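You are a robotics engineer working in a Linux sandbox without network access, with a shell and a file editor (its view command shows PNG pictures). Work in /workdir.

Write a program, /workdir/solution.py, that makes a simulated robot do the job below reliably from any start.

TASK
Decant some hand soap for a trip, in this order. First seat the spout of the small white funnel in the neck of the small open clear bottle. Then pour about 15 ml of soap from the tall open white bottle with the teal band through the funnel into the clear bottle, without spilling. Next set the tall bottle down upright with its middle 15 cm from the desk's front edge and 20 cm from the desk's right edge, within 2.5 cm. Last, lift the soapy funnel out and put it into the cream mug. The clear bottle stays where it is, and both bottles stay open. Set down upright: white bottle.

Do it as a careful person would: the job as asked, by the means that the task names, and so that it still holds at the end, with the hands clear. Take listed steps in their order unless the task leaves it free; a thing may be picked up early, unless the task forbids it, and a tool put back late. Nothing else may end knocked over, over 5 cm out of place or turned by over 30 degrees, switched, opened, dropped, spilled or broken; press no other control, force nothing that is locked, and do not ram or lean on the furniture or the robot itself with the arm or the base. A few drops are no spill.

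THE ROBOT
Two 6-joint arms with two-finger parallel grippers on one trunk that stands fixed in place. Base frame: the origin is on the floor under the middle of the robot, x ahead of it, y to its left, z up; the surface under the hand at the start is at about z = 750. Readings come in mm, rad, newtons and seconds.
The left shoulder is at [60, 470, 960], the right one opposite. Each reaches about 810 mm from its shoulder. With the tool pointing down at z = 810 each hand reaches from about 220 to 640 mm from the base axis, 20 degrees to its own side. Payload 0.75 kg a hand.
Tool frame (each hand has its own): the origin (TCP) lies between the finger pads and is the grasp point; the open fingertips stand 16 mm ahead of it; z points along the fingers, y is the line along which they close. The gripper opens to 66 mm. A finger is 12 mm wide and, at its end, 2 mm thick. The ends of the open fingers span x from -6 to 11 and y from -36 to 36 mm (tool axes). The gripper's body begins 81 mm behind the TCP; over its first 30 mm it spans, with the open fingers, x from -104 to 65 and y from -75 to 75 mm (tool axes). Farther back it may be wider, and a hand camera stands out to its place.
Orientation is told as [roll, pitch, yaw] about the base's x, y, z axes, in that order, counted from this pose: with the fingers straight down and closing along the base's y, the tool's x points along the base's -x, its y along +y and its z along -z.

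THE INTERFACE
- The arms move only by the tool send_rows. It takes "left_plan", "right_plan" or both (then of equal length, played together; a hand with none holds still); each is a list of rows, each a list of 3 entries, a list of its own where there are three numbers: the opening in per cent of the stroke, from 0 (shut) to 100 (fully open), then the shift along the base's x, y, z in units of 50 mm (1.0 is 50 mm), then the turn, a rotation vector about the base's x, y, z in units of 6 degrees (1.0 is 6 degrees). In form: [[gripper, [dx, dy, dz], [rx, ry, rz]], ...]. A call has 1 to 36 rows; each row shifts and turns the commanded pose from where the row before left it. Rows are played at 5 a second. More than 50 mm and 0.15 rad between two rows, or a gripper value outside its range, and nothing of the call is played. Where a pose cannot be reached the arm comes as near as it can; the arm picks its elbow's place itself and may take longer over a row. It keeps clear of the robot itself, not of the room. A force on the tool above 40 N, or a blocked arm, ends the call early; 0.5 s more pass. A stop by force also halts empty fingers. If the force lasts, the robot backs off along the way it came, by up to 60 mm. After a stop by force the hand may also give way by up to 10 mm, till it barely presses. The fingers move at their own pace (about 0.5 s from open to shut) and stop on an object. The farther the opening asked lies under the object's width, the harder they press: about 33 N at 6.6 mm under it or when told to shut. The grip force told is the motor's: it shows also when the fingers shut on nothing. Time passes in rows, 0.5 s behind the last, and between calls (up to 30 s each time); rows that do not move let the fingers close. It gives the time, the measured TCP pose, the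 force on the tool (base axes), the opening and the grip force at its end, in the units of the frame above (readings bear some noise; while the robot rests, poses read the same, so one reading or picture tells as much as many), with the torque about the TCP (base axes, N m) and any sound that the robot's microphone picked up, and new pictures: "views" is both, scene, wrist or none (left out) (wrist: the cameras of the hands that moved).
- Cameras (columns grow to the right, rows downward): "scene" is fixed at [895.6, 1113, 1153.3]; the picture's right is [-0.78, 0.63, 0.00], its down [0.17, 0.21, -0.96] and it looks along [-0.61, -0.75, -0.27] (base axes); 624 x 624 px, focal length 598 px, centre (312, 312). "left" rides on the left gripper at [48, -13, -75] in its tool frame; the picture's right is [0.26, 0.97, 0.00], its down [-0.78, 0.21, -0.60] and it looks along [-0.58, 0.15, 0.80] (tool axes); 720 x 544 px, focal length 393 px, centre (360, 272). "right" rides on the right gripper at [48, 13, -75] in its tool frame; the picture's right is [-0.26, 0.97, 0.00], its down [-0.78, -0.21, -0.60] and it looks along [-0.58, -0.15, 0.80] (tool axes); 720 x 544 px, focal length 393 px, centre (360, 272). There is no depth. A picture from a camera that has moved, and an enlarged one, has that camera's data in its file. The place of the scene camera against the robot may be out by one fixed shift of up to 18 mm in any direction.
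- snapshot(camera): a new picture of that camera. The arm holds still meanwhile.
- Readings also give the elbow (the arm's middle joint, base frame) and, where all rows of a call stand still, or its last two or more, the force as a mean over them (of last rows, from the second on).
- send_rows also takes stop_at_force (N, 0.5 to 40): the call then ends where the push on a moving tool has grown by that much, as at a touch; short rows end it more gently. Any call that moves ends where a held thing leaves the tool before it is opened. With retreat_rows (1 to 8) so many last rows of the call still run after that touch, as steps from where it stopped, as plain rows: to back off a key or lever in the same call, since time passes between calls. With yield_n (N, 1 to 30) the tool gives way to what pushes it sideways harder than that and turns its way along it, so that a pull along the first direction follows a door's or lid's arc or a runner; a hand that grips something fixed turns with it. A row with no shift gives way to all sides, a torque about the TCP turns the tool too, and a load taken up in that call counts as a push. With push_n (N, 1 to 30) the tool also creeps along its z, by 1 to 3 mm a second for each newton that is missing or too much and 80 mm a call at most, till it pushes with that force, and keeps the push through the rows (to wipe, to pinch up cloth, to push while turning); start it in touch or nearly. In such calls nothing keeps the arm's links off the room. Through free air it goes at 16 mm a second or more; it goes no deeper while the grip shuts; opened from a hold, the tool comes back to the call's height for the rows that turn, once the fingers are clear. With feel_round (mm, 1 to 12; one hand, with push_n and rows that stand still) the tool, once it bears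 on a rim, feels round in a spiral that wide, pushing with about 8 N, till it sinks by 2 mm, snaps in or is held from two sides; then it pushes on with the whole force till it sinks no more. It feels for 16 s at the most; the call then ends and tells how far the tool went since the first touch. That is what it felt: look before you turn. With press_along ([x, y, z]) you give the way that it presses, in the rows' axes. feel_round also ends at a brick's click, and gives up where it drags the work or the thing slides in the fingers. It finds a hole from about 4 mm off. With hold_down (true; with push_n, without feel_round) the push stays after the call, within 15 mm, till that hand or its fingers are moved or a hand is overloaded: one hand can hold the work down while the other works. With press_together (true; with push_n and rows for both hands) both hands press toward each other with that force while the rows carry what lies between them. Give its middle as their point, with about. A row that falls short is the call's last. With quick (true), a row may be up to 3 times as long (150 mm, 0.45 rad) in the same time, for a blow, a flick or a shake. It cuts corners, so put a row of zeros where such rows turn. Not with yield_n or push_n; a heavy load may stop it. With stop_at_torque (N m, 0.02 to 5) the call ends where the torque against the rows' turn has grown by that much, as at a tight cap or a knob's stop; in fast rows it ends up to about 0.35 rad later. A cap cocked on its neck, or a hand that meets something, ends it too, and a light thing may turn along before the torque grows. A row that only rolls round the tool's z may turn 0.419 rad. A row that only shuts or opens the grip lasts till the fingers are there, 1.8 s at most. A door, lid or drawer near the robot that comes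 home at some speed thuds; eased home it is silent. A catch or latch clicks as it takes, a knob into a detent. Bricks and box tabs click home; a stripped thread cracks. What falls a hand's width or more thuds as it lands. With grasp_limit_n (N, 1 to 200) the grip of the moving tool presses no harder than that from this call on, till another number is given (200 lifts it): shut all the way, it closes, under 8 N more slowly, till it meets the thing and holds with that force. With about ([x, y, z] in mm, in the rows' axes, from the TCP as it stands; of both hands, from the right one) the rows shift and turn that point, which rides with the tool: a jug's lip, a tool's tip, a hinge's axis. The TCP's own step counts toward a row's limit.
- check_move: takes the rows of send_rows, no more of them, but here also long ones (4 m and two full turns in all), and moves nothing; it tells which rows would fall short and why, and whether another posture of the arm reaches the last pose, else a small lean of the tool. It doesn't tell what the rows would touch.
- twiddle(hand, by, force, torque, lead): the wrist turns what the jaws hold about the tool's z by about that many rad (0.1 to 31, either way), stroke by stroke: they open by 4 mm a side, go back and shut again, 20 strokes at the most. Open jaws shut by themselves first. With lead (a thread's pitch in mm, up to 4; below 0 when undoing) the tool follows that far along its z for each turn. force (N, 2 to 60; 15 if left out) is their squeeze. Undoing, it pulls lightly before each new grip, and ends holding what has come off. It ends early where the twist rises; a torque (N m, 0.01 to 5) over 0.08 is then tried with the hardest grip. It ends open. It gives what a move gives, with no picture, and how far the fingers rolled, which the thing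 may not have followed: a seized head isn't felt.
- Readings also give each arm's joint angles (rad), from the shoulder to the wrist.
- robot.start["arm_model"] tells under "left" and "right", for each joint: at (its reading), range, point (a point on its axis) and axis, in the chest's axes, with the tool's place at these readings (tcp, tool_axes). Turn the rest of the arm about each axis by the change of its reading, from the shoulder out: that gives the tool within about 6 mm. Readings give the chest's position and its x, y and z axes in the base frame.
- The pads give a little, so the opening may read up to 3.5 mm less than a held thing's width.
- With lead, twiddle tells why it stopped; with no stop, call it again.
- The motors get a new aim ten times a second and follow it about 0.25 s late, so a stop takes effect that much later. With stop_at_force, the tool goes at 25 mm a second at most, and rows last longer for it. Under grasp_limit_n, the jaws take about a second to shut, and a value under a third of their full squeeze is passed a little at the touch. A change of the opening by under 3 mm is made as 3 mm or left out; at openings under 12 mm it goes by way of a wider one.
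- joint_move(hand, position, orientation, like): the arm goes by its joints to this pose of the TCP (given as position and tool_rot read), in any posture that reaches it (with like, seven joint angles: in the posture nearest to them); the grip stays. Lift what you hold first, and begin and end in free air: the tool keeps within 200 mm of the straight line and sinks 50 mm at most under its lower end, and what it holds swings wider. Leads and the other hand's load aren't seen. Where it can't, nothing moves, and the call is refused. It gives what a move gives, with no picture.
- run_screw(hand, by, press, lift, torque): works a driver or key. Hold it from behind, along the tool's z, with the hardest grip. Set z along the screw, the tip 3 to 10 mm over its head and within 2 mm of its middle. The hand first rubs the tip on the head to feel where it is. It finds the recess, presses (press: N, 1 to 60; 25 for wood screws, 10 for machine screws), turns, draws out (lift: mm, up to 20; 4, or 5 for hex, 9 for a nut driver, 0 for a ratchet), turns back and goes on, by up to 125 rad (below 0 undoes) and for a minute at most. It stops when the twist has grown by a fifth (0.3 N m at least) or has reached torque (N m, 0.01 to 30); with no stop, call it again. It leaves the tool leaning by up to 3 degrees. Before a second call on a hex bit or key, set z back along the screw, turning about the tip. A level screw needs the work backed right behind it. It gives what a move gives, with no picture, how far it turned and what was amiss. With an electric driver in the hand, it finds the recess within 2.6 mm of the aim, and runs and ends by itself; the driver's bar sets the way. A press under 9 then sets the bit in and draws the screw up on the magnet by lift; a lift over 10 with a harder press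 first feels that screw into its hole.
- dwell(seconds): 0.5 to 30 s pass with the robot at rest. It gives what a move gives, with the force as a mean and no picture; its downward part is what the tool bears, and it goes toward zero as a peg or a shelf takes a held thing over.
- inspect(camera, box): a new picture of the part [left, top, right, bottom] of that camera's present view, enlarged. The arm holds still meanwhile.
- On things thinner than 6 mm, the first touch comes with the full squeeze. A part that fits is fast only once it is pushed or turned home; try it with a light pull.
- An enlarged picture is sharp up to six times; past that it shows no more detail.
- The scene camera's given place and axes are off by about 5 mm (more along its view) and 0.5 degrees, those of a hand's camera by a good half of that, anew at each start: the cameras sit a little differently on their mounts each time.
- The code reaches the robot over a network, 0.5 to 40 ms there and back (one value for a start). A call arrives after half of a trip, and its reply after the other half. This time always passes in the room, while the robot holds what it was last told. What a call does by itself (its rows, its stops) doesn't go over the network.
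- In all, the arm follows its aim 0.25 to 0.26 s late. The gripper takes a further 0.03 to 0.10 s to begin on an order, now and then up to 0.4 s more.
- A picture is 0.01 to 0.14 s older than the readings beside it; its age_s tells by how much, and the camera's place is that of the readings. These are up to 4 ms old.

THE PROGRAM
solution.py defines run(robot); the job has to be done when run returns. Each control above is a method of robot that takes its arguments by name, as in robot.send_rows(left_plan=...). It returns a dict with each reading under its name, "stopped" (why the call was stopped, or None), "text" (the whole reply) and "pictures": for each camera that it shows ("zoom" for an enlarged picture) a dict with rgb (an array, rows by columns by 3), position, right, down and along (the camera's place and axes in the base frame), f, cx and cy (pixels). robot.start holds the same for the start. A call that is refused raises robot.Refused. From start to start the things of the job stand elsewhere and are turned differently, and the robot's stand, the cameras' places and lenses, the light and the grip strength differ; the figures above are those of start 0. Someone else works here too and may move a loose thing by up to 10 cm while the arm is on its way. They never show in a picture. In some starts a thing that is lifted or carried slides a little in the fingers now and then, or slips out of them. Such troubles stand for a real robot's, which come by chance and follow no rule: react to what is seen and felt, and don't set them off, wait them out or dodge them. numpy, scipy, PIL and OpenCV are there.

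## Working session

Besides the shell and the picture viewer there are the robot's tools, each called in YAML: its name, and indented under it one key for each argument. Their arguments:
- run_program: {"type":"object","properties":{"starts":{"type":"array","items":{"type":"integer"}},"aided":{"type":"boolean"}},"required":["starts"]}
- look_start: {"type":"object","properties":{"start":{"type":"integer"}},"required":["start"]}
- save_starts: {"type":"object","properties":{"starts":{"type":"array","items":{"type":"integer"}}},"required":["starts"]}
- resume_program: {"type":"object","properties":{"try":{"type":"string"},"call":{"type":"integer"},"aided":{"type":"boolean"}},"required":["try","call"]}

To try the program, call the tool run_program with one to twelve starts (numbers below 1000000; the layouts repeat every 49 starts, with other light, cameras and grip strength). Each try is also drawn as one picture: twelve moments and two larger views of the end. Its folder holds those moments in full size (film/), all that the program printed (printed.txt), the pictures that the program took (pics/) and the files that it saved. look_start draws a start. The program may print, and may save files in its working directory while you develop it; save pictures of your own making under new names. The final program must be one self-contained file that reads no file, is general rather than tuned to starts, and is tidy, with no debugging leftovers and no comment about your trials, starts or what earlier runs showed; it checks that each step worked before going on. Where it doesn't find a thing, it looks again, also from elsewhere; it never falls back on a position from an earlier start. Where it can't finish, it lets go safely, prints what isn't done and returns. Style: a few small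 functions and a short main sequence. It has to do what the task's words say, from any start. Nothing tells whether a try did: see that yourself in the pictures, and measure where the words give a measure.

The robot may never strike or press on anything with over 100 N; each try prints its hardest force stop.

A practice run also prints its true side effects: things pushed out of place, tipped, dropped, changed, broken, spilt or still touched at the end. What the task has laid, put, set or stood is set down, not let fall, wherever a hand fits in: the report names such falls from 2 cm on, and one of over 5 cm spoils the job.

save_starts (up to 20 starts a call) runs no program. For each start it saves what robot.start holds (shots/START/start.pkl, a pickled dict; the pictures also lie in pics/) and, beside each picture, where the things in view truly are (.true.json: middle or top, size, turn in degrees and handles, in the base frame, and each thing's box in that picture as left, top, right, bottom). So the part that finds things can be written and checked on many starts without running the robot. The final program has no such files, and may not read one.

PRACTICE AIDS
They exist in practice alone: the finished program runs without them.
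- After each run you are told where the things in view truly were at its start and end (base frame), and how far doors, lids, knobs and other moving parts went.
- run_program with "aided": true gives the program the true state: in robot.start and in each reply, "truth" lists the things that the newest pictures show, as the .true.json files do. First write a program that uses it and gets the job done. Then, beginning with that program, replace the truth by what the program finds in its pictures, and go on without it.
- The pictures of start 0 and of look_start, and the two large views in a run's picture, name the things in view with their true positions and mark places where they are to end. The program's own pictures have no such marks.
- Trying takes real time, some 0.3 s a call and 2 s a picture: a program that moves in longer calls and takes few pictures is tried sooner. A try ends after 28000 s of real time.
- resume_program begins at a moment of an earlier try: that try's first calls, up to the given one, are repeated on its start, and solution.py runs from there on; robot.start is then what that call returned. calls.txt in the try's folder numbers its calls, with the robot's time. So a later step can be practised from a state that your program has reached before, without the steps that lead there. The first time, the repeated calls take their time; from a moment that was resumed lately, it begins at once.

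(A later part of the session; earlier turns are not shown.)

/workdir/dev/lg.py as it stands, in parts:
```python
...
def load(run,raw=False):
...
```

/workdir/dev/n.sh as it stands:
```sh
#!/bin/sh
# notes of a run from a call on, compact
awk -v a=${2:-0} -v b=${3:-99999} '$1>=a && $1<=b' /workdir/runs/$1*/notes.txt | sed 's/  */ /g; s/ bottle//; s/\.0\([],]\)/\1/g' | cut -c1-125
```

run_program:
  starts: [100,104,105,107,109,111,112,114,116,117,118,123]
  aided: true

```text
start 100: the program ran to its end; ended at 394 s after 251 calls; force stops 0; side effects: none; picture: runs/051_start100/film.png
truly, at the start (base frame, mm): small funnel middle [392.0, 174.0, 779.0], turned 169.0 degrees; travel spray bottle middle [446.0, 17.0, 789.0], turned -49.0 degrees; soap refill bottle middle [344.0, -110.0, 840.0], turned 13.0 degrees; mug middle [305.0, 318.0, 797.0], turned -91.0 degrees; clear sprayer hood middle [570.0, 1.0, 836.0], turned -90.0 degrees; sprayer button middle [570.0, 1.0, 837.0], slid to -0.0 (shut 0.0, open 4.0); crumpled tissue middle [572.0, 319.0, 757.0], its own corners [[505.0, 332.0, 760.0], [558.0, 255.0, 758.0], [638.0, 299.0, 756.0], [603.0, 386.0, 755.0]], 74% lying open; sprayer top middle [570.0, 1.0, 790.0], turned -90.0 degrees; refill cap middle [450.0, -230.0, 759.0], turned -90.0 degrees; hand soap pump middle [676.0, -186.0, 937.0], slid to -0.0 (shut 0.0, open 13.0)
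truly, at the end (base frame, mm): small funnel middle [298.0, 339.0, 776.0], turned 100.0 degrees; travel spray bottle middle [445.0, 18.0, 789.0], turned -52.0 degrees; soap refill bottle middle [288.0, -147.0, 840.0], turned 9.0 degrees; mug middle [302.0, 317.0, 797.0], turned -92.0 degrees; refill cap middle [450.0, -230.0, 759.0], turned -90.0 degrees
truly, parts that move: sprayer button slides from 0 (shut) to 4 (open) mm: -0 at the start, -0 to -0 on the way, -0 at the end; hand soap pump slides from 0 (shut) to 13 (open) mm: -0 at the start, -0 to -0 on the way, -0 at the end
done, 14 ml poured

start 104: the program ran to its end; ended at 423 s after 269 calls; force stops 0; side effects: none; picture: runs/051_start104/film.png
truly, at the start (base frame, mm): small funnel middle [430.0, 274.0, 779.0], turned -169.0 degrees; travel spray bottle middle [521.0, -22.0, 789.0], turned -129.0 degrees; soap refill bottle middle [422.0, -96.0, 840.0], turned -92.0 degrees; desk front top [320.0, 280.0, 750.0], turned -90.0 degrees; mug middle [282.0, 260.0, 797.0], turned 43.0 degrees; refill cap middle [500.0, -230.0, 759.0], turned -90.0 degrees; clear sprayer hood middle [620.0, 1.0, 836.0], turned -90.0 degrees; sprayer button middle [620.0, 1.0, 837.0], slid to -0.0 (shut 0.0, open 4.0)
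truly, at the end (base frame, mm): small funnel middle [263.0, 246.0, 775.0], turned -101.0 degrees; travel spray bottle middle [521.0, -19.0, 789.0], turned -129.0 degrees; soap refill bottle middle [343.0, -146.0, 840.0], turned -84.0 degrees; desk front top [320.0, 280.0, 750.0], turned -90.0 degrees; mug middle [282.0, 260.0, 797.0], turned 43.0 degrees; refill cap middle [500.0, -230.0, 759.0], turned -90.0 degrees
truly, parts that move: sprayer button slides from 0 (shut) to 4 (open) mm: -0 at the start, -0 to -0 on the way, -0 at the end; right desk drawer slides from 0 (shut) to 350 (open) mm: 0 at the start, 0 to 0 on the way, 0 at the end; hand soap pump slides from 0 (shut) to 13 (open) mm: -0 at the start, -0 to -0 on the way, -0 at the end; left desk drawer slides from 0 (shut) to 350 (open) mm: 0 at the start, 0 to 0 on the way, 0 at the end; laptop lid turns from 0 (shut) to 135 (open) degrees: -0 at the start, -0 to -0 on the way, -0 at the end
done, 15 ml poured

start 105: the program ran to its end; ended at 759 s after 590 calls; force stops 0; side effects: none; picture: runs/051_start105/film.png
truly, at the start (base frame, mm): small funnel middle [313.0, 71.0, 779.0], turned -25.0 degrees; travel spray bottle middle [506.0, 2.0, 789.0], turned -15.0 degrees; soap refill bottle middle [413.0, -82.0, 840.0], turned 28.0 degrees; desk front top [320.0, 280.0, 750.0], turned -90.0 degrees; mug middle [301.0, 274.0, 797.0], turned -8.0 degrees; refill cap middle [500.0, -230.0, 759.0], turned -90.0 degrees; clear sprayer hood middle [620.0, 1.0, 836.0], turned -90.0 degrees; sprayer button middle [620.0, 1.0, 837.0], slid to -0.0 (shut 0.0, open 4.0); sprayer top middle [620.0, 1.0, 790.0], turned -90.0 degrees; hand soap pump middle [726.0, -186.0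, 937.0], slid to -0.0 (shut 0.0, open 13.0); hand soap bottle collar middle [734.0, -193.0, 836.0], turned -132.0 degrees
truly, at the end (base frame, mm): small funnel middle [279.0, 280.0, 775.0], turned 24.0 degrees; travel spray bottle middle [507.0, 1.0, 789.0], turned -15.0 degrees; soap refill bottle middle [341.0, -150.0, 840.0], turned 38.0 degrees; desk front top [320.0, 280.0, 750.0], turned -90.0 degrees; mug middle [300.0, 273.0, 797.0], turned -8.0 degrees; refill cap middle [500.0, -230.0, 759.0], turned -90.0 degrees
truly, parts that move: sprayer button slides from 0 (shut) to 4 (open) mm: -0 at the start, -0 to -0 on the way, -0 at the end; hand soap pump slides from 0 (shut) to 13 (open) mm: -0 at the start, -0 to -0 on the way, -0 at the end; right desk drawer slides from 0 (shut) to 350 (open) mm: 0 at the start, 0 to 0 on the way, 0 at the end
seat_funnel: the spout does not go into the neck
done, 14 ml poured

start 107: the program crashed; ended at 667 s after 283 calls; force stops 0; side effects: none; picture: runs/051_start107/film.png
truly, at the start (base frame, mm): small funnel middle [350.0, 124.0, 779.0], turned 76.0 degrees; travel spray bottle middle [545.0, 12.0, 789.0], turned 145.0 degrees; soap refill bottle middle [474.0, -104.0, 840.0], turned -111.0 degrees; desk front top [370.0, 280.0, 750.0], turned -90.0 degrees; mug middle [320.0, 296.0, 797.0], turned 171.0 degrees; refill cap middle [550.0, -230.0, 759.0], turned -90.0 degrees; clear sprayer hood middle [670.0, 1.0, 836.0], turned -90.0 degrees; sprayer button middle [670.0, 1.0, 837.0], slid to -0.0 (shut 0.0, open 4.0); sprayer top middle [670.0, 0.0, 790.0], turned -90.0 degrees
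truly, at the end (base frame, mm): small funnel middle [288.0, 179.0, 765.0], turned 138.0 degrees; travel spray bottle middle [545.0, 12.0, 789.0], turned 145.0 degrees; soap refill bottle middle [474.0, -104.0, 840.0], turned -111.0 degrees; desk front top [370.0, 280.0, 750.0], turned -90.0 degrees; mug middle [320.0, 296.0, 797.0], turned 171.0 degrees
truly, parts that move: sprayer button slides from 0 (shut) to 4 (open) mm: -0 at the start, -0 to -0 on the way, -0 at the end; right desk drawer slides from 0 (shut) to 350 (open) mm: 0 at the start, 0 to 0 on the way, 0 at the end; hand soap pump slides from 0 (shut) to 13 (open) mm: -0 at the start, -0 to -0 on the way, -0 at the end
seat_funnel: the funnel is not where it was
seat_funnel: the fingers missed the funnel
seat_funnel: the funnel is not where it was
seat_funnel: the funnel is not where it was
seat_funnel: the fingers missed the funnel
Traceback (most recent call last):
  File "solution.py", line 1254, in run
    try: _run(Spy(robot))
         ~~~~^^^^^^^^^^^^
  File "solution.py", line 1193, in run
    while steps and persist(room, steps[0]):
                    ~~~~~~~^^^^^^^^^^^^^^^^
  File "solution.py", line 1172, in persist
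    survey(room)
    ~~~~~~^^^^^^
  File "solution.py", line 761, in survey
    views += overlook(room, shift)
  File "solution.py", line 753, in overlook
    room.park(arm, shift, post)
    ~~~~~~~~~^^^^^^^^^^^^^^^^^^
  File "solution.py", line 635, in park
    self.travel(arm, pose([x + shift, y * arm.side, z], tool((yaw + shift / 2) * arm.side, lean)))
    ~~~~~~~~~~~^^^^^^^^^^^^^^^^^^^^^^^^^^^^^^^^^^^^^^^^^^^^^^^^^^^^^^^^^^^^^^^^^^^^^^^^^^^^^^^^^^^
  File "solution.py", line 620, in travel
    arm.glide(ways[best])
    ~~~~~~~~~^^^^^^^^^^^^
  File "solution.py", line 251, in glide
    self.follow(np.vstack([np.linspace(a, b, int((np.abs(b - a) * [14, 14, 12, 8, 9, 8]).max()) + 2)[1:]
                                             ~~~^^^^^^^^^^^^^^^^^^^^^^^^^^^^^^^^^^^^^^^^^^^^^^^
ValueError: cannot convert float NaN to integer

start 109: the program ran to its end; ended at 403 s after 253 calls; force stops 0; side effects: none; picture: runs/051_start109/film.png
truly, at the start (base frame, mm): small funnel middle [433.0, 242.0, 779.0], turned -119.0 degrees; travel spray bottle middle [497.0, 42.0, 789.0], turned -130.0 degrees; soap refill bottle middle [399.0, -89.0, 840.0], turned -124.0 degrees; desk front top [320.0, 280.0, 750.0], turned -90.0 degrees; mug middle [272.0, 142.0, 797.0], turned -66.0 degrees; refill cap middle [500.0, -230.0, 759.0], turned -90.0 degrees; clear sprayer hood middle [620.0, 1.0, 836.0], turned -90.0 degrees; sprayer button middle [620.0, 1.0, 837.0], slid to -0.0 (shut 0.0, open 4.0); sprayer top middle [620.0, 1.0, 790.0], turned -90.0 degrees; hand soap pump middle [726.0, -186.0, 937.0], slid to -0.0 (shut 0.0, open 13.0); pointed cap middle [727.0, -65.0, 841.0], turned -90.0 degrees; hand soap bottle collar middle [734.0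, -193.0, 836.0], turned -132.0 degrees; round cap middle [733.0, -99.0, 829.0], turned -82.0 degrees; crumpled tissue middle [622.0, 319.0, 757.0], its own corners [[555.0, 332.0, 760.0], [608.0, 255.0, 758.0], [688.0, 299.0, 756.0], [653.0, 386.0, 755.0]], 74% lying open
truly, at the end (base frame, mm): small funnel middle [261.0, 162.0, 776.0], turned -81.0 degrees; travel spray bottle middle [497.0, 42.0, 789.0], turned -130.0 degrees; soap refill bottle middle [335.0, -153.0, 840.0], turned -112.0 degrees; desk front top [320.0, 280.0, 750.0], turned -90.0 degrees; mug middle [272.0, 142.0, 797.0], turned -66.0 degrees; refill cap middle [500.0, -230.0, 759.0], turned -90.0 degrees
truly, parts that move: sprayer button slides from 0 (shut) to 4 (open) mm: -0 at the start, -0 to -0 on the way, -0 at the end; hand soap pump slides from 0 (shut) to 13 (open) mm: -0 at the start, -0 to -0 on the way, -0 at the end; right desk drawer slides from 0 (shut) to 350 (open) mm: 0 at the start, 0 to 0 on the way, 0 at the end; laptop lid turns from 0 (shut) to 135 (open) degrees: -0 at the start, -0 to -0 on the way, -0 at the end
done, 16 ml poured

start 111: the program ran to its end; ended at 421 s after 266 calls; force stops 0; side effects: none; picture: runs/051_start111/film.png
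truly, at the start (base frame, mm): small funnel middle [323.0, 43.0, 779.0], turned -169.0 degrees; travel spray bottle middle [496.0, 4.0, 789.0], turned -175.0 degrees; soap refill bottle middle [393.0, -140.0, 840.0], turned -17.0 degrees; desk front top [320.0, 230.0, 750.0], turned -90.0 degrees; mug middle [280.0, 217.0, 797.0], turned -38.0 degrees; refill cap middle [500.0, -280.0, 759.0], turned -90.0 degrees; clear sprayer hood middle [620.0, -49.0, 836.0], turned -90.0 degrees; sprayer button middle [620.0, -49.0, 837.0], slid to -0.0 (shut 0.0, open 4.0); sprayer top middle [620.0, -49.0, 790.0], turned -90.0 degrees; hand soap pump middle [726.0, -236.0, 937.0], slid to -0.0 (shut 0.0, open 13.0); crumpled tissue middle [622.0, 269.0, 757.0], its own corners [[555.0, 282.0, 760.0], [608.0, 205.0, 758.0], [688.0, 249.0, 756.0], [653.0, 336.0, 755.0]], 74% lying open
truly, at the end (base frame, mm): small funnel middle [260.0, 231.0, 775.0], turned -97.0 degrees; travel spray bottle middle [495.0, 5.0, 789.0], turned -177.0 degrees; soap refill bottle middle [340.0, -204.0, 840.0], turned -13.0 degrees; desk front top [320.0, 230.0, 750.0], turned -90.0 degrees; mug middle [279.0, 217.0, 797.0], turned -37.0 degrees; refill cap middle [500.0, -280.0, 759.0], turned -90.0 degrees
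truly, parts that move: sprayer button slides from 0 (shut) to 4 (open) mm: -0 at the start, -0 to -0 on the way, -0 at the end; hand soap pump slides from 0 (shut) to 13 (open) mm: -0 at the start, -0 to -0 on the way, -0 at the end; right desk drawer slides from 0 (shut) to 350 (open) mm: 0 at the start, 0 to 0 on the way, 0 at the end
done, 15 ml poured

start 112: the program ran to its end; ended at 511 s after 353 calls; force stops 0; side effects: none; picture: runs/051_start112/film.png
truly, at the start (base frame, mm): small funnel middle [280.0, 96.0, 779.0], turned -7.0 degrees; travel spray bottle middle [435.0, -9.0, 789.0], turned -90.0 degrees; soap refill bottle middle [338.0, -133.0, 840.0], turned 143.0 degrees; desk front top [270.0, 230.0, 750.0], turned -90.0 degrees; mug middle [385.0, 261.0, 797.0], turned 32.0 degrees; refill cap middle [450.0, -280.0, 759.0], turned -90.0 degrees; clear sprayer hood middle [570.0, -49.0, 836.0], turned -90.0 degrees; sprayer button middle [570.0, -49.0, 837.0], slid to -0.0 (shut 0.0, open 4.0); hand soap pump middle [676.0, -236.0, 937.0], slid to -0.0 (shut 0.0, open 13.0); sprayer top middle [570.0, -49.0, 790.0], turned -90.0 degrees; hand soap bottle collar middle [684.0, -243.0, 836.0], turned -132.0 degrees; pointed cap middle [677.0, -115.0, 841.0], turned -90.0 degrees; round cap middle [683.0, -149.0, 829.0], turned -82.0 degrees; hand soap bottle middle [684.0, -243.0, 828.0], turned -132.0 degrees; cooling lotion bottle middle [683.0, -149.0, 788.0], turned -82.0 degrees; saline bottle middle [677.0, -115.0, 787.0], turned -90.0 degrees
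truly, at the end (base frame, mm): small funnel middle [367.0, 257.0, 774.0], turned 151.0 degrees; travel spray bottle middle [433.0, -6.0, 789.0], turned -94.0 degrees; soap refill bottle middle [299.0, -194.0, 840.0], turned 146.0 degrees; desk front top [270.0, 230.0, 750.0], turned -90.0 degrees; mug middle [385.0, 261.0, 797.0], turned 32.0 degrees; refill cap middle [450.0, -280.0, 759.0], turned -90.0 degrees
truly, parts that move: sprayer button slides from 0 (shut) to 4 (open) mm: -0 at the start, -0 to -0 on the way, -0 at the end; hand soap pump slides from 0 (shut) to 13 (open) mm: -0 at the start, -0 to -0 on the way, -0 at the end; left desk drawer slides from 0 (shut) to 350 (open) mm: 0 at the start, 0 to 0 on the way, 0 at the end
done, 15 ml poured

start 114: the program ran to its end; ended at 393 s after 252 calls; force stops 0; side effects: none; picture: runs/051_start114/film.png
truly, at the start (base frame, mm): small funnel middle [438.0, 191.0, 779.0], turned -81.0 degrees; travel spray bottle middle [527.0, -73.0, 789.0], turned -109.0 degrees; soap refill bottle middle [422.0, -183.0, 840.0], turned -30.0 degrees; desk front top [320.0, 180.0, 750.0], turned -90.0 degrees; mug middle [244.0, 100.0, 797.0], turned 154.0 degrees; clear sprayer hood middle [620.0, -99.0, 836.0], turned -90.0 degrees; sprayer button middle [620.0, -99.0, 837.0], slid to -0.0 (shut 0.0, open 4.0); refill cap middle [500.0, -330.0, 759.0], turned -90.0 degrees; sprayer top middle [620.0, -99.0, 790.0], turned -90.0 degrees; crumpled tissue middle [622.0, 219.0, 757.0], its own corners [[555.0, 232.0, 760.0], [608.0, 155.0, 758.0], [688.0, 199.0, 756.0], [653.0, 286.0, 755.0]], 74% lying open; right desk drawer middle [390.0, -103.0, 649.0], slid to 0.0 (shut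 0.0, open 350.0); hand soap pump middle [726.0, -286.0, 937.0], slid to -0.0 (shut 0.0, open 13.0)
truly, at the end (base frame, mm): small funnel middle [255.0, 93.0, 786.0], turned -69.0 degrees; travel spray bottle middle [528.0, -72.0, 789.0], turned -109.0 degrees; soap refill bottle middle [337.0, -255.0, 840.0], turned -42.0 degrees; desk front top [320.0, 180.0, 750.0], turned -90.0 degrees; mug middle [244.0, 100.0, 797.0], turned 154.0 degrees; refill cap middle [500.0, -330.0, 759.0], turned -90.0 degrees
truly, parts that move: sprayer button slides from 0 (shut) to 4 (open) mm: -0 at the start, -0 to -0 on the way, -0 at the end; right desk drawer slides from 0 (shut) to 350 (open) mm: 0 at the start, 0 to 0 on the way, 0 at the end; hand soap pump slides from 0 (shut) to 13 (open) mm: -0 at the start, -0 to -0 on the way, -0 at the end; left desk drawer slides from 0 (shut) to 350 (open) mm: 0 at the start, 0 to 0 on the way, 0 at the end
done, 15 ml poured

start 116: the program ran to its end; ended at 490 s after 317 calls; force stops 0; side effects: none; picture: runs/051_start116/film.png
truly, at the start (base frame, mm): small funnel middle [435.0, -8.0, 779.0], turned 147.0 degrees; travel spray bottle middle [547.0, -72.0, 789.0], turned -87.0 degrees; soap refill bottle middle [480.0, -220.0, 840.0], turned -127.0 degrees; desk front top [370.0, 180.0, 750.0], turned -90.0 degrees; mug middle [291.0, 180.0, 797.0], turned -174.0 degrees; refill cap middle [550.0, -330.0, 759.0], turned -90.0 degrees; clear sprayer hood middle [670.0, -99.0, 836.0], turned -90.0 degrees; sprayer button middle [670.0, -99.0, 837.0], slid to -0.0 (shut 0.0, open 4.0)
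truly, at the end (base frame, mm): small funnel middle [310.0, 187.0, 775.0], turned 160.0 degrees; travel spray bottle middle [547.0, -72.0, 789.0], turned -87.0 degrees; soap refill bottle middle [390.0, -255.0, 840.0], turned -132.0 degrees; desk front top [370.0, 180.0, 750.0], turned -90.0 degrees; mug middle [291.0, 180.0, 797.0], turned -175.0 degrees; refill cap middle [550.0, -330.0, 759.0], turned -90.0 degrees
truly, parts that move: sprayer button slides from 0 (shut) to 4 (open) mm: -0 at the start, -0 to -0 on the way, -0 at the end; left desk drawer slides from 0 (shut) to 350 (open) mm: 0 at the start, 0 to 0 on the way, 0 at the end; right desk drawer slides from 0 (shut) to 350 (open) mm: 0 at the start, 0 to 0 on the way, 0 at the end; hand soap pump slides from 0 (shut) to 13 (open) mm: -0 at the start, -0 to -0 on the way, -0 at the end
set_down: stopped in row 2 (right hand): the held thing left the tool; the commanded pose is now the measured one
done, 15 ml poured

start 117: the program ran to its end; ended at 553 s after 326 calls; force stops 0; side effects: none; picture: runs/051_start117/film.png
truly, at the start (base frame, mm): small funnel middle [380.0, 158.0, 779.0], turned 79.0 degrees; travel spray bottle middle [490.0, -70.0, 789.0], turned 86.0 degrees; soap refill bottle middle [398.0, -142.0, 840.0], turned 174.0 degrees; desk front top [320.0, 230.0, 750.0], turned -90.0 degrees; mug middle [259.0, 121.0, 797.0], turned -23.0 degrees; clear sprayer hood middle [620.0, -49.0, 836.0], turned -90.0 degrees; sprayer button middle [620.0, -49.0, 837.0], slid to -0.0 (shut 0.0, open 4.0); sprayer top middle [620.0, -49.0, 790.0], turned -90.0 degrees; refill cap middle [500.0, -280.0, 759.0], turned -90.0 degrees; crumpled tissue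 middle [622.0, 269.0, 757.0], its own corners [[555.0, 282.0, 760.0], [608.0, 205.0, 758.0], [688.0, 249.0, 756.0], [653.0, 336.0, 755.0]], 74% lying open
truly, at the end (base frame, mm): small funnel middle [303.0, 95.0, 785.0], turned 88.0 degrees; travel spray bottle middle [490.0, -70.0, 789.0], turned 84.0 degrees; soap refill bottle middle [344.0, -194.0, 840.0], turned 177.0 degrees; desk front top [320.0, 230.0, 750.0], turned -90.0 degrees; mug middle [320.0, 89.0, 797.0], turned -27.0 degrees; refill cap middle [500.0, -280.0, 759.0], turned -90.0 degrees
truly, parts that move: sprayer button slides from 0 (shut) to 4 (open) mm: -0 at the start, -0 to -0 on the way, -0 at the end; hand soap pump slides from 0 (shut) to 13 (open) mm: -0 at the start, -0 to -0 on the way, -0 at the end; right desk drawer slides from 0 (shut) to 350 (open) mm: 0 at the start, 0 to 0 on the way, 0 at the end
stow_funnel: the mug is not where it was
stow_funnel: stopped in row 17 (right hand): the held thing left the tool; the commanded pose is now the measured one
done, 16 ml poured

start 118: the program ran to its end; ended at 625 s after 436 calls; force stops 0; side effects: none; picture: runs/051_start118/film.png
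truly, at the start (base frame, mm): small funnel middle [262.0, 74.0, 779.0], turned -82.0 degrees; travel spray bottle middle [447.0, -9.0, 789.0], turned -26.0 degrees; soap refill bottle middle [366.0, -166.0, 840.0], turned 113.0 degrees; desk front top [270.0, 230.0, 750.0], turned -90.0 degrees; mug middle [314.0, 238.0, 797.0], turned 78.0 degrees; refill cap middle [450.0, -280.0, 759.0], turned -90.0 degrees; hand soap pump middle [676.0, -236.0, 937.0], slid to -0.0 (shut 0.0, open 13.0); clear sprayer hood middle [570.0, -49.0, 836.0], turned -90.0 degrees; sprayer button middle [570.0, -49.0, 837.0], slid to -0.0 (shut 0.0, open 4.0); sprayer top middle [570.0, -49.0, 790.0], turned -90.0 degrees; hand soap bottle collar middle [684.0, -243.0, 836.0], turned -132.0 degrees; pointed cap middle [677.0, -115.0, 841.0], turned -90.0 degrees; round cap middle [683.0, -149.0, 829.0], turned -82.0 degrees; hand soap bottle middle [684.0, -243.0, 828.0], turned -132.0 degrees; crumpled tissue middle [572.0, 269.0, 757.0], its own corners [[505.0, 282.0, 760.0], [558.0, 205.0, 758.0], [638.0, 249.0, 756.0], [603.0, 336.0, 755.0]], 74% lying open; cooling lotion bottle middle [683.0, -149.0, 788.0], turned -82.0 degrees
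truly, at the end (base frame, mm): small funnel middle [304.0, 224.0, 775.0], turned 32.0 degrees; soap refill bottle middle [302.0, -210.0, 840.0], turned 121.0 degrees; desk front top [270.0, 230.0, 750.0], turned -90.0 degrees; mug middle [312.0, 237.0, 797.0], turned 77.0 degrees; refill cap middle [450.0, -280.0, 759.0], turned -90.0 degrees
truly, parts that move: hand soap pump slides from 0 (shut) to 13 (open) mm: -0 at the start, -0 to -0 on the way, -0 at the end; sprayer button slides from 0 (shut) to 4 (open) mm: -0 at the start, -0 to -0 on the way, -0 at the end
pour: the tall bottle has slid in the fingers
done, 15 ml poured

start 123: the program ran to its end; ended at 476 s after 334 calls; force stops 0; side effects: none; picture: runs/051_start123/film.png
truly, at the start (base frame, mm): small funnel middle [434.0, -4.0, 779.0], turned -69.0 degrees; travel spray bottle middle [568.0, -5.0, 789.0], turned 56.0 degrees; soap refill bottle middle [472.0, -160.0, 840.0], turned 164.0 degrees; desk front top [370.0, 230.0, 750.0], turned -90.0 degrees; mug middle [322.0, 143.0, 797.0], turned -104.0 degrees; refill cap middle [550.0, -280.0, 759.0], turned -90.0 degrees
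truly, at the end (base frame, mm): small funnel middle [320.0, 165.0, 776.0], turned 17.0 degrees; travel spray bottle middle [568.0, -5.0, 789.0], turned 57.0 degrees; soap refill bottle middle [390.0, -199.0, 840.0], turned 163.0 degrees; desk front top [370.0, 230.0, 750.0], turned -90.0 degrees; mug middle [321.0, 145.0, 797.0], turned -104.0 degrees
truly, parts that move: sprayer button slides from 0 (shut) to 4 (open) mm: -0 at the start, -0 to -0 on the way, -0 at the end; right desk drawer slides from 0 (shut) to 350 (open) mm: 0 at the start, 0 to 0 on the way, 0 at the end; hand soap pump slides from 0 (shut) to 13 (open) mm: -0 at the start, -0 to -0 on the way, -0 at the end
done, 16 ml poured
```

```bash
cd /workdir; sh dev/n.sh 051_start107 | grep -v " miss " | head -150
```

```text
 1 true funnel [350, 124, 779] 0
 1 true clear [545, 12, 789] 0
 1 true tall [474, -104, 840] 0
 1 true mug [320, 296, 797] 0
 30 calibration 1.81 [ 0.4 0.2 -0.2 -1. 0.2 -2. ] [ 0.1 -0.2 -0.1 -0.3 0.3 3. ]
 33 corner 236.00 -350.00 0.65 0.74 238.00 0.84
 33 search tall [ 472. -104. 750.] ax[0. 0.] 0.46 0.12
 33 search mug [336. 292. 750.] ax[0. 0.] 0.40 0.10
 33 search funnel [348. 124. 750.] ax[0. 0.] 0.54 0.12
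 33 search clear [544. 12. 750.] ax[0. 0.] 0.35 0.14
 33 funnel grip left 30.00 45.00 24.48
 35 true funnel [335, 137, 778] 35
 36 true funnel [318, 151, 779] 78
 36 see left funnel [365.7 107.6 772.8] ax[2.7 0.4] 0.17
 36 TROUBLE seat_funnel the funnel is not where it was
 37 true funnel [288, 179, 765] 69
 67 search tall [ 476. -104. 750.] ax[0. 0.] 0.44 0.13
 67 search mug [336. 292. 750.] ax[0. 0.] 0.40 0.10
 67 search funnel [560. 420. 802.] ax[0. 0.] 0.12 0.12
 67 search funnel [302.4 124. 754.6] ax[-93.4 0. ] z0.36 0.46 0.44
 67 search clear [544. 12. 750.] ax[0. 0.] 0.33 0.13
 67 funnel grip left 0.00 65.00 16.40
 70 see left funnel [304.5 100. 781.6] ax[-98.2 0.2] z0.19 0.61
 72 see left funnel [302.1 78.9 807.4] ax[-99.7 -0.2] z0.08 0.59
 74 see left funnel [299.4 80. 812.2] ax[-100. -0.2] z0.02 0.58
 76 see left funnel [299.3 84.3 828.7] ax[-100. -0.2] z0.02 0.59
 79 see left funnel [302.4 84.8 825.2] ax[-99.8 -0.5] z0.06 0.31
 87 shut 0.00 [53.3 1.2 31.8] ax[-90.5 -0.5] z-0.43
 87 TROUBLE seat_funnel the fingers missed the funnel
118 search tall [ 476. -104. 750.] ax[0. 0.] 0.45 0.14
118 search mug [336. 292. 750.] ax[0. 0.] 0.40 0.10
118 search funnel [292. 300. 750.] ax[0. 0.] 0.12 0.11
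118 search funnel [302.4 -62. 754.6] ax[-93.4 0. ] z0.36 0.44 0.44
118 search clear [544. 12. 750.] ax[0. 0.] 0.33 0.14
118 funnel grip left 0.00 65.00 16.40
121 see left funnel [301.7 -61.5 770.8] ax[-98.1 0.3] z0.20 0.63
123 see left funnel [299.5 -61.4 782.3] ax[-99.8 -0.1] z0.07 0.58
126 see left funnel [297.1 -43. 769. ] ax[-100. -0.4] z-0.00 0.47
128 see left funnel [297.1 -44.8 784.4] ax[-100. -0.2] z0.00 0.29
128 TROUBLE seat_funnel the funnel is not where it was
159 search tall [ 472. -104. 750.] ax[0. 0.] 0.46 0.12
159 search mug [336. 292. 750.] ax[0. 0.] 0.41 0.10
159 search funnel [284. 296. 750.] ax[0. 0.] 0.13 0.12
159 search funnel [302.4 -44. 754.6] ax[-93.4 0. ] z0.36 0.45 0.41
159 search clear [544. 12. 750.] ax[0. 0.] 0.38 0.14
159 funnel grip left 0.00 65.00 16.40
162 see left funnel [302.7 -41.5 775.1] ax[-98.1 0.1] z0.20 0.62
164 see left funnel [299.3 -41.7 777.7] ax[-99.7 -0.1] z0.07 0.57
166 see left funnel [296.4 -40.9 786. ] ax[-100. -0.2] z-0.00 0.49
168 see left funnel [296.9 -40.3 785.1] ax[-100. -0.1] z-0.00 0.26
168 TROUBLE seat_funnel the funnel is not where it was
199 search tall [ 472. -104. 750.] ax[0. 0.] 0.47 0.13
199 search mug [336. 292. 750.] ax[0. 0.] 0.43 0.10
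199 search funnel [560. 420. 802.] ax[0. 0.] 0.13 0.13
199 search funnel [302.4 -86. 754.6] ax[-93.4 0. ] z0.36 0.47 0.47
199 search clear [544. 12. 750.] ax[0. 0.] 0.36 0.14
199 funnel grip left 0.00 60.00 12.99
202 see left funnel [299.8 -84.1 774.2] ax[-99.4 -0. ] z0.11 0.61
204 see left funnel [291.6 -65.1 808.2] ax[-99.8 -0.5] z-0.07 0.63
206 see left funnel [285.5 -65.4 816.3] ax[-97.9 -0.4] z-0.20 0.54
214 see left funnel [282. -64.8 817.4] ax[-96.8 -0.5] z-0.25 0.53
222 see left funnel [282.3 -64.1 816. ] ax[-96.8 -0.5] z-0.25 0.54
231 shut 0.00 [47.4 -0.6 57.7] ax[-90.1 0.1] z-0.43
231 TROUBLE seat_funnel the fingers missed the funnel
263 search tall [ 472. -104. 750.] ax[0. 0.] 0.42 0.17
263 search mug [336. 296. 750.] ax[0. 0.] 0.29 0.16
263 search funnel [ 604. -204. 802.] ax[0. 0.] 0.18 0.18
263 search funnel [275. 202.7 754.6] ax[ 24.2 -90.2] z0.36 0.49 0.38
263 search clear [544. 12. 750.] ax[0. 0.] 0.27 0.17
263 viewpoint left -50.00 50.00 330.00 19.00 30.07 77.45
266 see left clear [544. 12. 750.] ax[0. 0.] 0.00
267 viewpoint left -140.00 55.00 330.00 19.00 35.88 29.09
271 see left clear [276. 168. 750.] ax[0. 0.] 0.00
272 viewpoint right 0.00 55.00 330.00 19.00 32.20 45.78
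275 see right clear [ 523.6 -222.5 787. ] ax[5.1 0.9] 0.17
```

View /workdir/runs/051_start107/film.png

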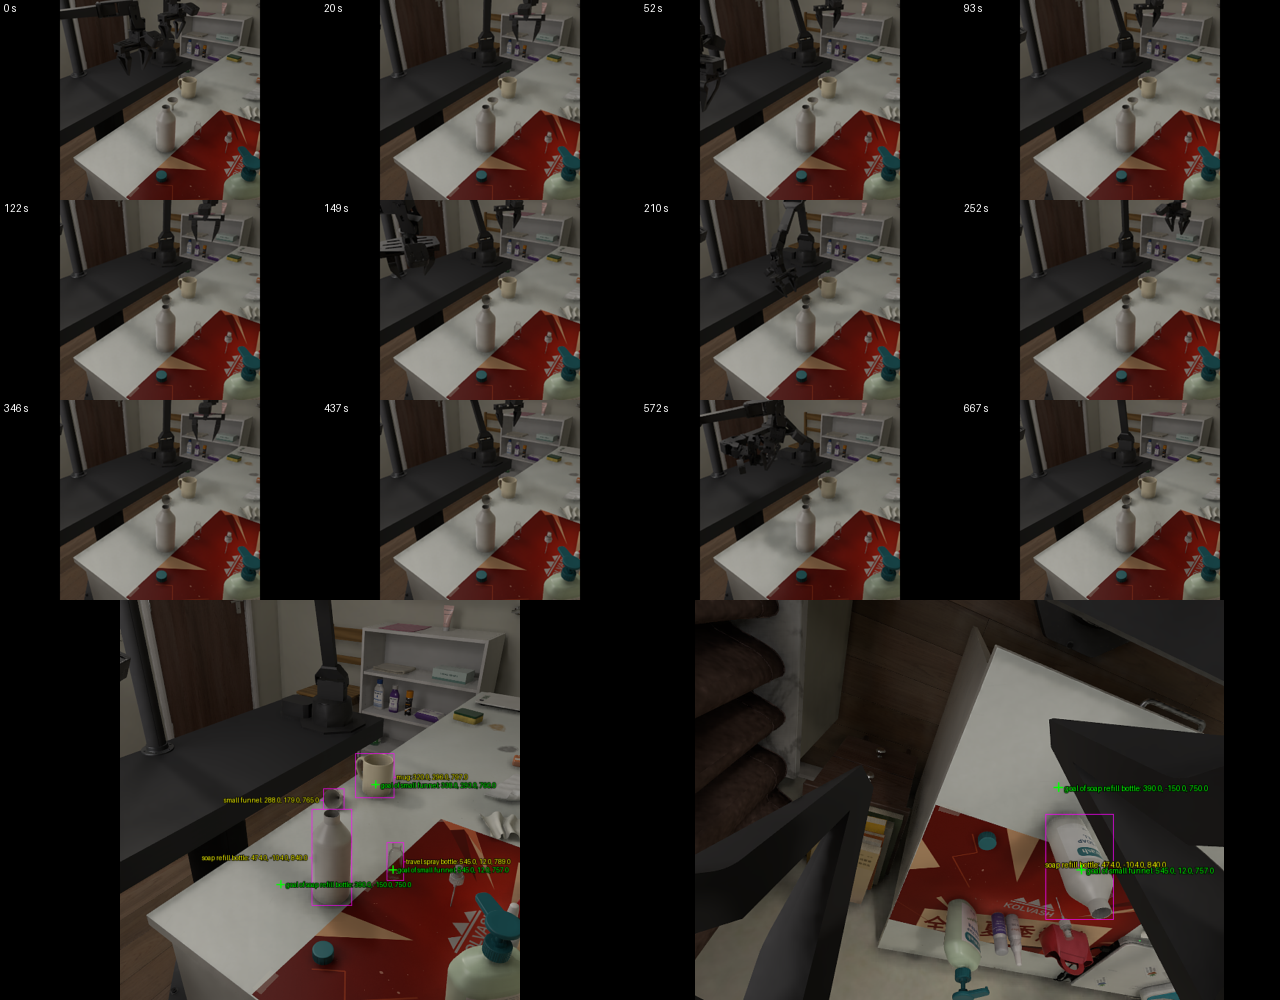

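```bash
cd /workdir; export PYTHONPATH=$PYTHONPATH:dev; python3 - <<'E'
import pickle,numpy as np
np.set_printoptions(precision=2,suppress=True,linewidth=200)
P=pickle.load(open('runs/051_start107/plays.pkl','rb'))
for p in P:
    if p['call']>=200 and p['hand']=='left': print(p['call'],p['n'],'aim',p['aim'],'q',p['q'],'j',p['j'],p['force'])
E
sed -n '228,240p' runs/051_start107/calls.txt | cut -c1-200
```

```text
201 22 aim [ 1.34  0.95  0.75 -0.18  1.41 -1.78] q [ 1.34  0.96  0.74 -0.17  1.46 -1.78] j [ 1.34  0.96  0.75 -0.17  1.46 -1.78] [-7.7, 30.8, 0.0]
203 8 aim [ 1.45  0.81  0.98 -0.44  1.24 -1.58] q [ 1.44  0.87  0.94 -0.41  1.29 -1.61] j [ 1.44  0.87  0.94 -0.41  1.29 -1.61] [4.8, -32.2, -3.7]
205 6 aim [ 1.51  0.75  1.2  -0.66  1.16 -1.36] q [ 1.51  0.81  1.16 -0.63  1.2  -1.39] j [ 1.51  0.81  1.16 -0.63  1.21 -1.39] [1.8, -27.3, -5.9]
207 5 aim [ 1.54  0.86  1.21 -0.82  1.17 -1.23] q [ 1.53  0.85  1.18 -0.76  1.19 -1.29] j [ 1.53  0.85  1.18 -0.76  1.2  -1.29] [1.5, -8.4, 6.4]
208 1 aim [ 1.55  0.88  1.18 -0.85  1.18 -1.21] q [ 1.53  0.85  1.18 -0.76  1.2  -1.29] j [ 1.53  0.85  1.18 -0.77  1.2  -1.29] [1.2, -6.8, 7.9]
209 1 aim [ 1.55  0.91  1.17 -0.88  1.19 -1.19] q [ 1.53  0.85  1.18 -0.76  1.2  -1.28] j [ 1.53  0.85  1.18 -0.77  1.2  -1.28] [0.5, -6.7, 6.7]
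210 1 aim [ 1.55  0.93  1.16 -0.9   1.2  -1.17] q [ 1.53  0.85  1.18 -0.77  1.19 -1.28] j [ 1.53  0.85  1.18 -0.77  1.2  -1.28] [0.4, -6.2, 7.4]
211 1 aim [ 1.56  0.96  1.14 -0.93  1.21 -1.16] q [ 1.53  0.85  1.18 -0.77  1.2  -1.28] j [ 1.53  0.85  1.18 -0.77  1.2  -1.28] [0.8, -6.5, 7.7]
212 1 aim [ 1.56  0.99  1.13 -0.95  1.22 -1.14] q [ 1.53  0.85  1.18 -0.77  1.2  -1.28] j [ 1.53  0.85  1.18 -0.77  1.2  -1.28] [0.7, -4.9, 7.5]
213 1 aim [ 1.56  1.01  1.11 -0.98  1.23 -1.13] q [ 1.53  0.85  1.18 -0.77  1.2  -1.28] j [ 1.53  0.85  1.18 -0.77  1.2  -1.28] [1.7, -3.9, 8.3]
215 3 aim [ 1.56  1.08  1.1  -1.07  1.22 -1.06] q [ 1.53  0.85  1.18 -0.77  1.19 -1.28] j [ 1.53  0.85  1.18 -0.77  1.2  -1.28] [0.7, -3.7, 6.5]
216 1 aim [ 1.57  1.14  1.09 -1.15  1.22 -1.  ] q [ 1.53  0.85  1.18 -0.76  1.2  -1.28] j [ 1.53  0.85  1.18 -0.77  1.19 -1.28] [1.2, -4.1, 6.4]
217 1 aim [ 1.57  1.21  1.07 -1.24  1.21 -0.93] q [ 1.53  0.85  1.18 -0.76  1.2  -1.28] j [ 1.53  0.85  1.18 -0.77  1.19 -1.28] [1.5, -4.1, 7.7]
218 1 aim [ 1.57  1.27  1.06 -1.33  1.21 -0.87] q [ 1.53  0.85  1.18 -0.76  1.2  -1.28] j [ 1.53  0.85  1.18 -0.77  1.19 -1.28] [1.3, -3.2, 7.5]
219 1 aim [ 1.57  1.34  1.05 -1.42  1.2  -0.8 ] q [ 1.53  0.85  1.18 -0.76  1.2  -1.28] j [ 1.53  0.85  1.18 -0.77  1.19 -1.28] [0.8, -4.1, 7.3]
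220 1 aim [ 1.57  1.4   1.04 -1.51  1.2  -0.74] q [ 1.53  0.85  1.18 -0.77  1.19 -1.28] j [ 1.53  0.85  1.18 -0.77  1.19 -1.28] [1.0, -3.1, 8.2]
221 1 aim [ 1.57  1.47  1.02 -1.59  1.2  -0.67] q [ 1.53  0.85  1.18 -0.77  1.19 -1.28] j [ 1.53  0.85  1.18 -0.77  1.19 -1.28] [0.9, -2.9, 7.5]
223 3 aim [ 1.56  1.54  1.01 -1.69  1.19 -0.6 ] q [ 1.53  0.84  1.18 -0.77  1.19 -1.28] j [ 1.53  0.85  1.18 -0.77  1.19 -1.28] [1.2, -2.7, 8.2]
224 1 aim [ 1.56  1.61  1.   -1.78  1.18 -0.54] q [ 1.53  0.84  1.18 -0.77  1.19 -1.28] j [ 1.53  0.85  1.18 -0.77  1.19 -1.28] [1.2, -2.0, 7.8]
225 1 aim [ 1.56  1.67  0.99 -1.86  1.18 -0.47] q [ 1.53  0.84  1.18 -0.77  1.19 -1.28] j [ 1.53  0.85  1.18 -0.77  1.19 -1.28] [1.1, -2.8, 6.7]
226 1 aim [ 1.56  1.74  0.98 -1.95  1.17 -0.41] q [ 1.53  0.84  1.18 -0.77  1.19 -1.28] j [ 1.53  0.85  1.18 -0.77  1.19 -1.28] [1.3, -2.6, 8.1]
227 1 aim [ 1.56  1.81  0.96 -2.04  1.17 -0.34] q [ 1.53  0.84  1.18 -0.77  1.19 -1.28] j [ 1.53  0.85  1.18 -0.77  1.19 -1.28] [1.1, -1.8, 7.7]
228 1 aim [ 1.56  1.88  0.95 -2.13  1.17 -0.27] q [ 1.53  0.84  1.18 -0.77  1.19 -1.28] j [ 1.53  0.85  1.18 -0.77  1.19 -1.28] [0.1, -2.2, 6.9]
229 1 aim [ 1.56  1.95  0.94 -2.22  1.16 -0.21] q [ 1.53  0.84  1.18 -0.77  1.19 -1.28] j [ 1.53  0.85  1.18 -0.77  1.19 -1.28] [1.4, -1.6, 8.6]
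230 0 aim [ 1.56  1.95  0.94 -2.22  1.16 -0.21] q [ 1.53  0.85  1.18 -0.77  1.2  -1.28] j [ 1.53  0.85  1.18 -0.77  1.2  -1.28] [0.4, 3.5, 7.3]
231 0 aim [ 1.56  1.95  0.94 -2.22  1.16 -0.21] q [ 1.53  0.85  1.18 -0.77  1.2  -1.28] j [ 1.53  0.85  1.18 -0.77  1.2  -1.28] [-0.2, 1.4, 7.5]
232 0 aim [ 1.56  1.95  0.94 -2.22  1.16 -0.21] q [ 1.53  0.85  1.18 -0.77  1.2  -1.28] j [ 1.53  0.85  1.18 -0.77  1.2  -1.28] [0.3, 3.5, 7.6]
233 0 aim [ 1.56  1.95  0.94 -2.22  1.16 -0.21] q [ 1.53  0.85  1.18 -0.77  1.2  -1.28] j [ 1.53  0.85  1.18 -0.77  1.2  -1.28] [0.0, 2.9, 6.8]
234 6 aim [ 1.56  1.83  0.9  -2.19  1.24 -0.29] q [ 1.55  0.97  0.74 -0.82  1.39 -1.37] j [ 1.55  0.97  0.74 -0.82  1.38 -1.37] [0.3, 33.3, -1.0]
238 22 aim [ 0.36  0.35  2.12 -1.37  1.56  0.82] q [ 1.19  1.01  0.24 -0.67  1.65 -1.3 ] j [ 1.19  1.02  0.23 -0.67  1.65 -1.3 ] [-0.8, 0.7, -5.9]
239 15 aim [ 0.14 -0.18  2.82 -0.62  1.83  2.5 ] q [ 1.61  0.92  0.73 -1.32  2.19 -0.34] j [ 1.61  0.92  0.73 -1.32  2.19 -0.34] [1.3, 32.2, -1.7]
241 13 aim [-0.64 -0.67  3.07  0.7   1.38  1.76] q [ 1.61  0.92  0.73 -1.32  2.19 -0.33] j [ 1.61  0.92  0.73 -1.32  2.19 -0.33] [1.2, 10.0, 1.2]
243 19 aim [-1.8  -1.53  3.81  2.12  0.71  1.32] q [ 1.61  0.92  0.73 -1.32  2.19 -0.33] j [ 1.61  0.93  0.73 -1.32  2.19 -0.33] [1.7, 32.4, -2.1]
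245 17 aim [-2.92 -2.43  4.59  3.7   0.31  2.61] q [ 1.61  0.92  0.73 -1.32  2.19 -0.32] j [ 1.61  0.93  0.73 -1.32  2.19 -0.32] [-0.7, 6.0, 2.0]
247 21 aim [-4.32 -3.44  5.48  4.86 -0.31  1.14] q [ 1.61  0.93  0.73 -1.32  2.19 -0.31] j [ 1.61  0.93  0.73 -1.32  2.19 -0.31] [1.5, 23.6, -1.2]
250 21 aim [-5.58 -4.88  6.71  6.18 -0.8   1.2 ] q [ 1.57  0.9   0.8  -1.29  2.18 -0.27] j [ 1.57  0.9   0.79 -1.3   2.18 -0.27] [-0.3, -32.6, -0.3]
264 13 aim [-6.41 -5.43  7.29  7.52 -1.92  1.32] q [-1.39 -0.43  1.68  0.01  1.41 -0.53] j [-1.38 -0.43  1.68  0.01  1.41 -0.53] [0.2, -9.4, -13.4]
265 1 aim [-6.41 -5.41  7.28  7.52 -1.92  1.32] q [-1.37 -0.43  1.7  -0.    1.4  -0.52] j [-1.37 -0.43  1.7  -0.    1.4  -0.52] [-1.0, 3.1, 7.8]
267 26 aim [-4.68 -5.51  7.54  7.53 -1.61  1.58] q [ 2.06  0.4   0.81 -0.46  1.88  0.91] j [ 2.06  0.4   0.81 -0.46  1.88  0.91] [11.9, 21.4, -15.2]
269 24 aim [-6.26 -5.82  8.4   8.25 -2.01 -1.33] q [ 1.55 -0.45  2.05  0.81  1.61  1.48] j [ 1.55 -0.45  2.05  0.82  1.61  1.48] [1.9, -12.3, 7.0]
270 1 aim [-6.26 -5.79  8.4   8.25 -2.01 -1.33] q [ 1.54 -0.46  2.07  0.82  1.61  1.46] j [ 1.55 -0.46  2.07  0.83  1.61  1.45] [-0.4, -9.3, 7.1]
272 19 aim [-7.46 -5.87  8.27  7.42 -1.91 -3.05] q [ 2.18 -1.26  2.52  0.82  0.84  2.1 ] j [ 2.2  -1.26  2.52  0.8   0.83  2.12] [-1.7, -4.5, 9.5]
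278 27 aim [-9.31 -5.08  7.7   6.61 -1.04 -5.43] q [ 2.44 -1.27  2.53  0.54  0.66  2.37] j [ 2.42 -1.27  2.53  0.57  0.67  2.34] [-3.6, -3.5, 10.0]
279 27 aim [-10.86  -3.24   5.95   6.2    0.26  -7.13] q [ 1.46  0.14  2.58  2.    0.8  -0.54] j [ 1.46  0.14  2.58  2.    0.8  -0.54] [-3.7, 13.1, 10.3]
282 27 aim [-11.55  -2.81   4.1    4.2    1.3   -7.4 ] q [ 1.34  0.28  0.23 -0.99  1.8   0.25] j [ 1.34  0.28  0.24 -0.99  1.8   0.26] [0.5, 5.5, -5.6]
228 544.0 s send_rows
229 544.8 s send_rows
230 549.3 s send_rows
231 550.4 s send_rows
232 551.6 s send_rows
233 552.7 s send_rows
234 554.5 s send_rows
235 555.2 s send_rows
236 556.4 s send_rows
237 557.8 s send_rows
238 559.7 s send_rows
239 562.2 s send_rows
240 562.2 s snapshot
```

```bash
cd /workdir; export PYTHONPATH=$PYTHONPATH:dev; python3 - <<'E'
import pickle,numpy as np,glob
np.set_printoptions(precision=3,suppress=True,linewidth=200)
S=[];M=[]
for f in sorted(glob.glob('runs/048*/plays.pkl')+glob.glob('runs/051*/plays.pkl')):
    if '107' in f: continue
    P=pickle.load(open(f,'rb')); last={}
    for p in P:
        s=p['aim']-p['q']-p['slack']
        if p['hand'] in last and p['n']: M.append(np.r_[s-last[p['hand']],p['call'],int(f.split('start')[1].split('/')[0])])
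        last[p['hand']]=s; S.append(np.r_[s,p['call'],int(f.split('start')[1].split('/')[0])])
S=np.array(S); M=np.array(M)
for A in (S,M):
    for q in (0,.1,1,50,99,99.9,100): print(q,np.percentile(A[:,:6],q,0))
    print(A[np.argsort(-np.abs(A[:,:6]).max(1))[:8]])
E
```

```text
0 [-0.015 -0.061 -0.088 -0.083 -0.073 -0.12 ]
0.1 [-0.012 -0.051 -0.071 -0.072 -0.062 -0.111]
1 [-0.007 -0.037 -0.05  -0.056 -0.055 -0.045]
50 [ 0.005 -0.004 -0.012 -0.007  0.     0.004]
99 [0.032 0.03  0.045 0.047 0.032 0.055]
99.9 [0.042 0.043 0.066 0.117 0.037 0.072]
100 [0.047 0.052 0.073 0.131 0.053 0.081]
[[  0.025   0.048   0.006   0.131  -0.003  -0.12  408.     66.   ]
 [  0.025   0.048   0.006   0.131  -0.003  -0.12  407.     66.   ]
 [  0.019   0.048   0.007   0.119  -0.003  -0.111 402.     66.   ]
 [  0.025   0.026   0.008   0.118  -0.012  -0.112 401.     66.   ]
 [  0.023   0.035   0.008   0.117  -0.002  -0.112 405.     66.   ]
 [  0.023   0.043   0.007   0.117  -0.007  -0.106 404.     66.   ]
 [  0.022   0.045   0.006   0.114  -0.001  -0.111 406.     66.   ]
 [  0.023   0.012   0.009   0.112  -0.031  -0.1   392.     66.   ]]
0 [-0.039 -0.053 -0.074 -0.104 -0.084 -0.075]
0.1 [-0.036 -0.049 -0.06  -0.075 -0.069 -0.061]
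1 [-0.024 -0.035 -0.042 -0.036 -0.057 -0.035]
50 [-0. -0.  0. -0.  0.  0.]
99 [0.027 0.031 0.046 0.033 0.042 0.034]
99.9 [0.037 0.045 0.075 0.057 0.059 0.074]
100 [0.041 0.058 0.084 0.066 0.067 0.092]
[[ -0.008  -0.031  -0.002  -0.104   0.009   0.092 413.     66.   ]
 [  0.005  -0.051   0.084  -0.025  -0.084  -0.006 258.    117.   ]
 [ -0.004  -0.006  -0.033  -0.079   0.03    0.083  52.    117.   ]
 [  0.003  -0.002  -0.031  -0.081   0.052   0.083  51.    109.   ]
 [ -0.004  -0.045   0.08   -0.002  -0.076   0.002 516.     53.   ]
 [  0.004   0.018  -0.053  -0.066   0.049   0.079 123.     70.   ]
 [ -0.007  -0.043   0.079   0.001  -0.069  -0.007 405.     53.   ]
 [  0.031   0.012   0.053   0.035  -0.079  -0.026 381.     66.   ]]
```

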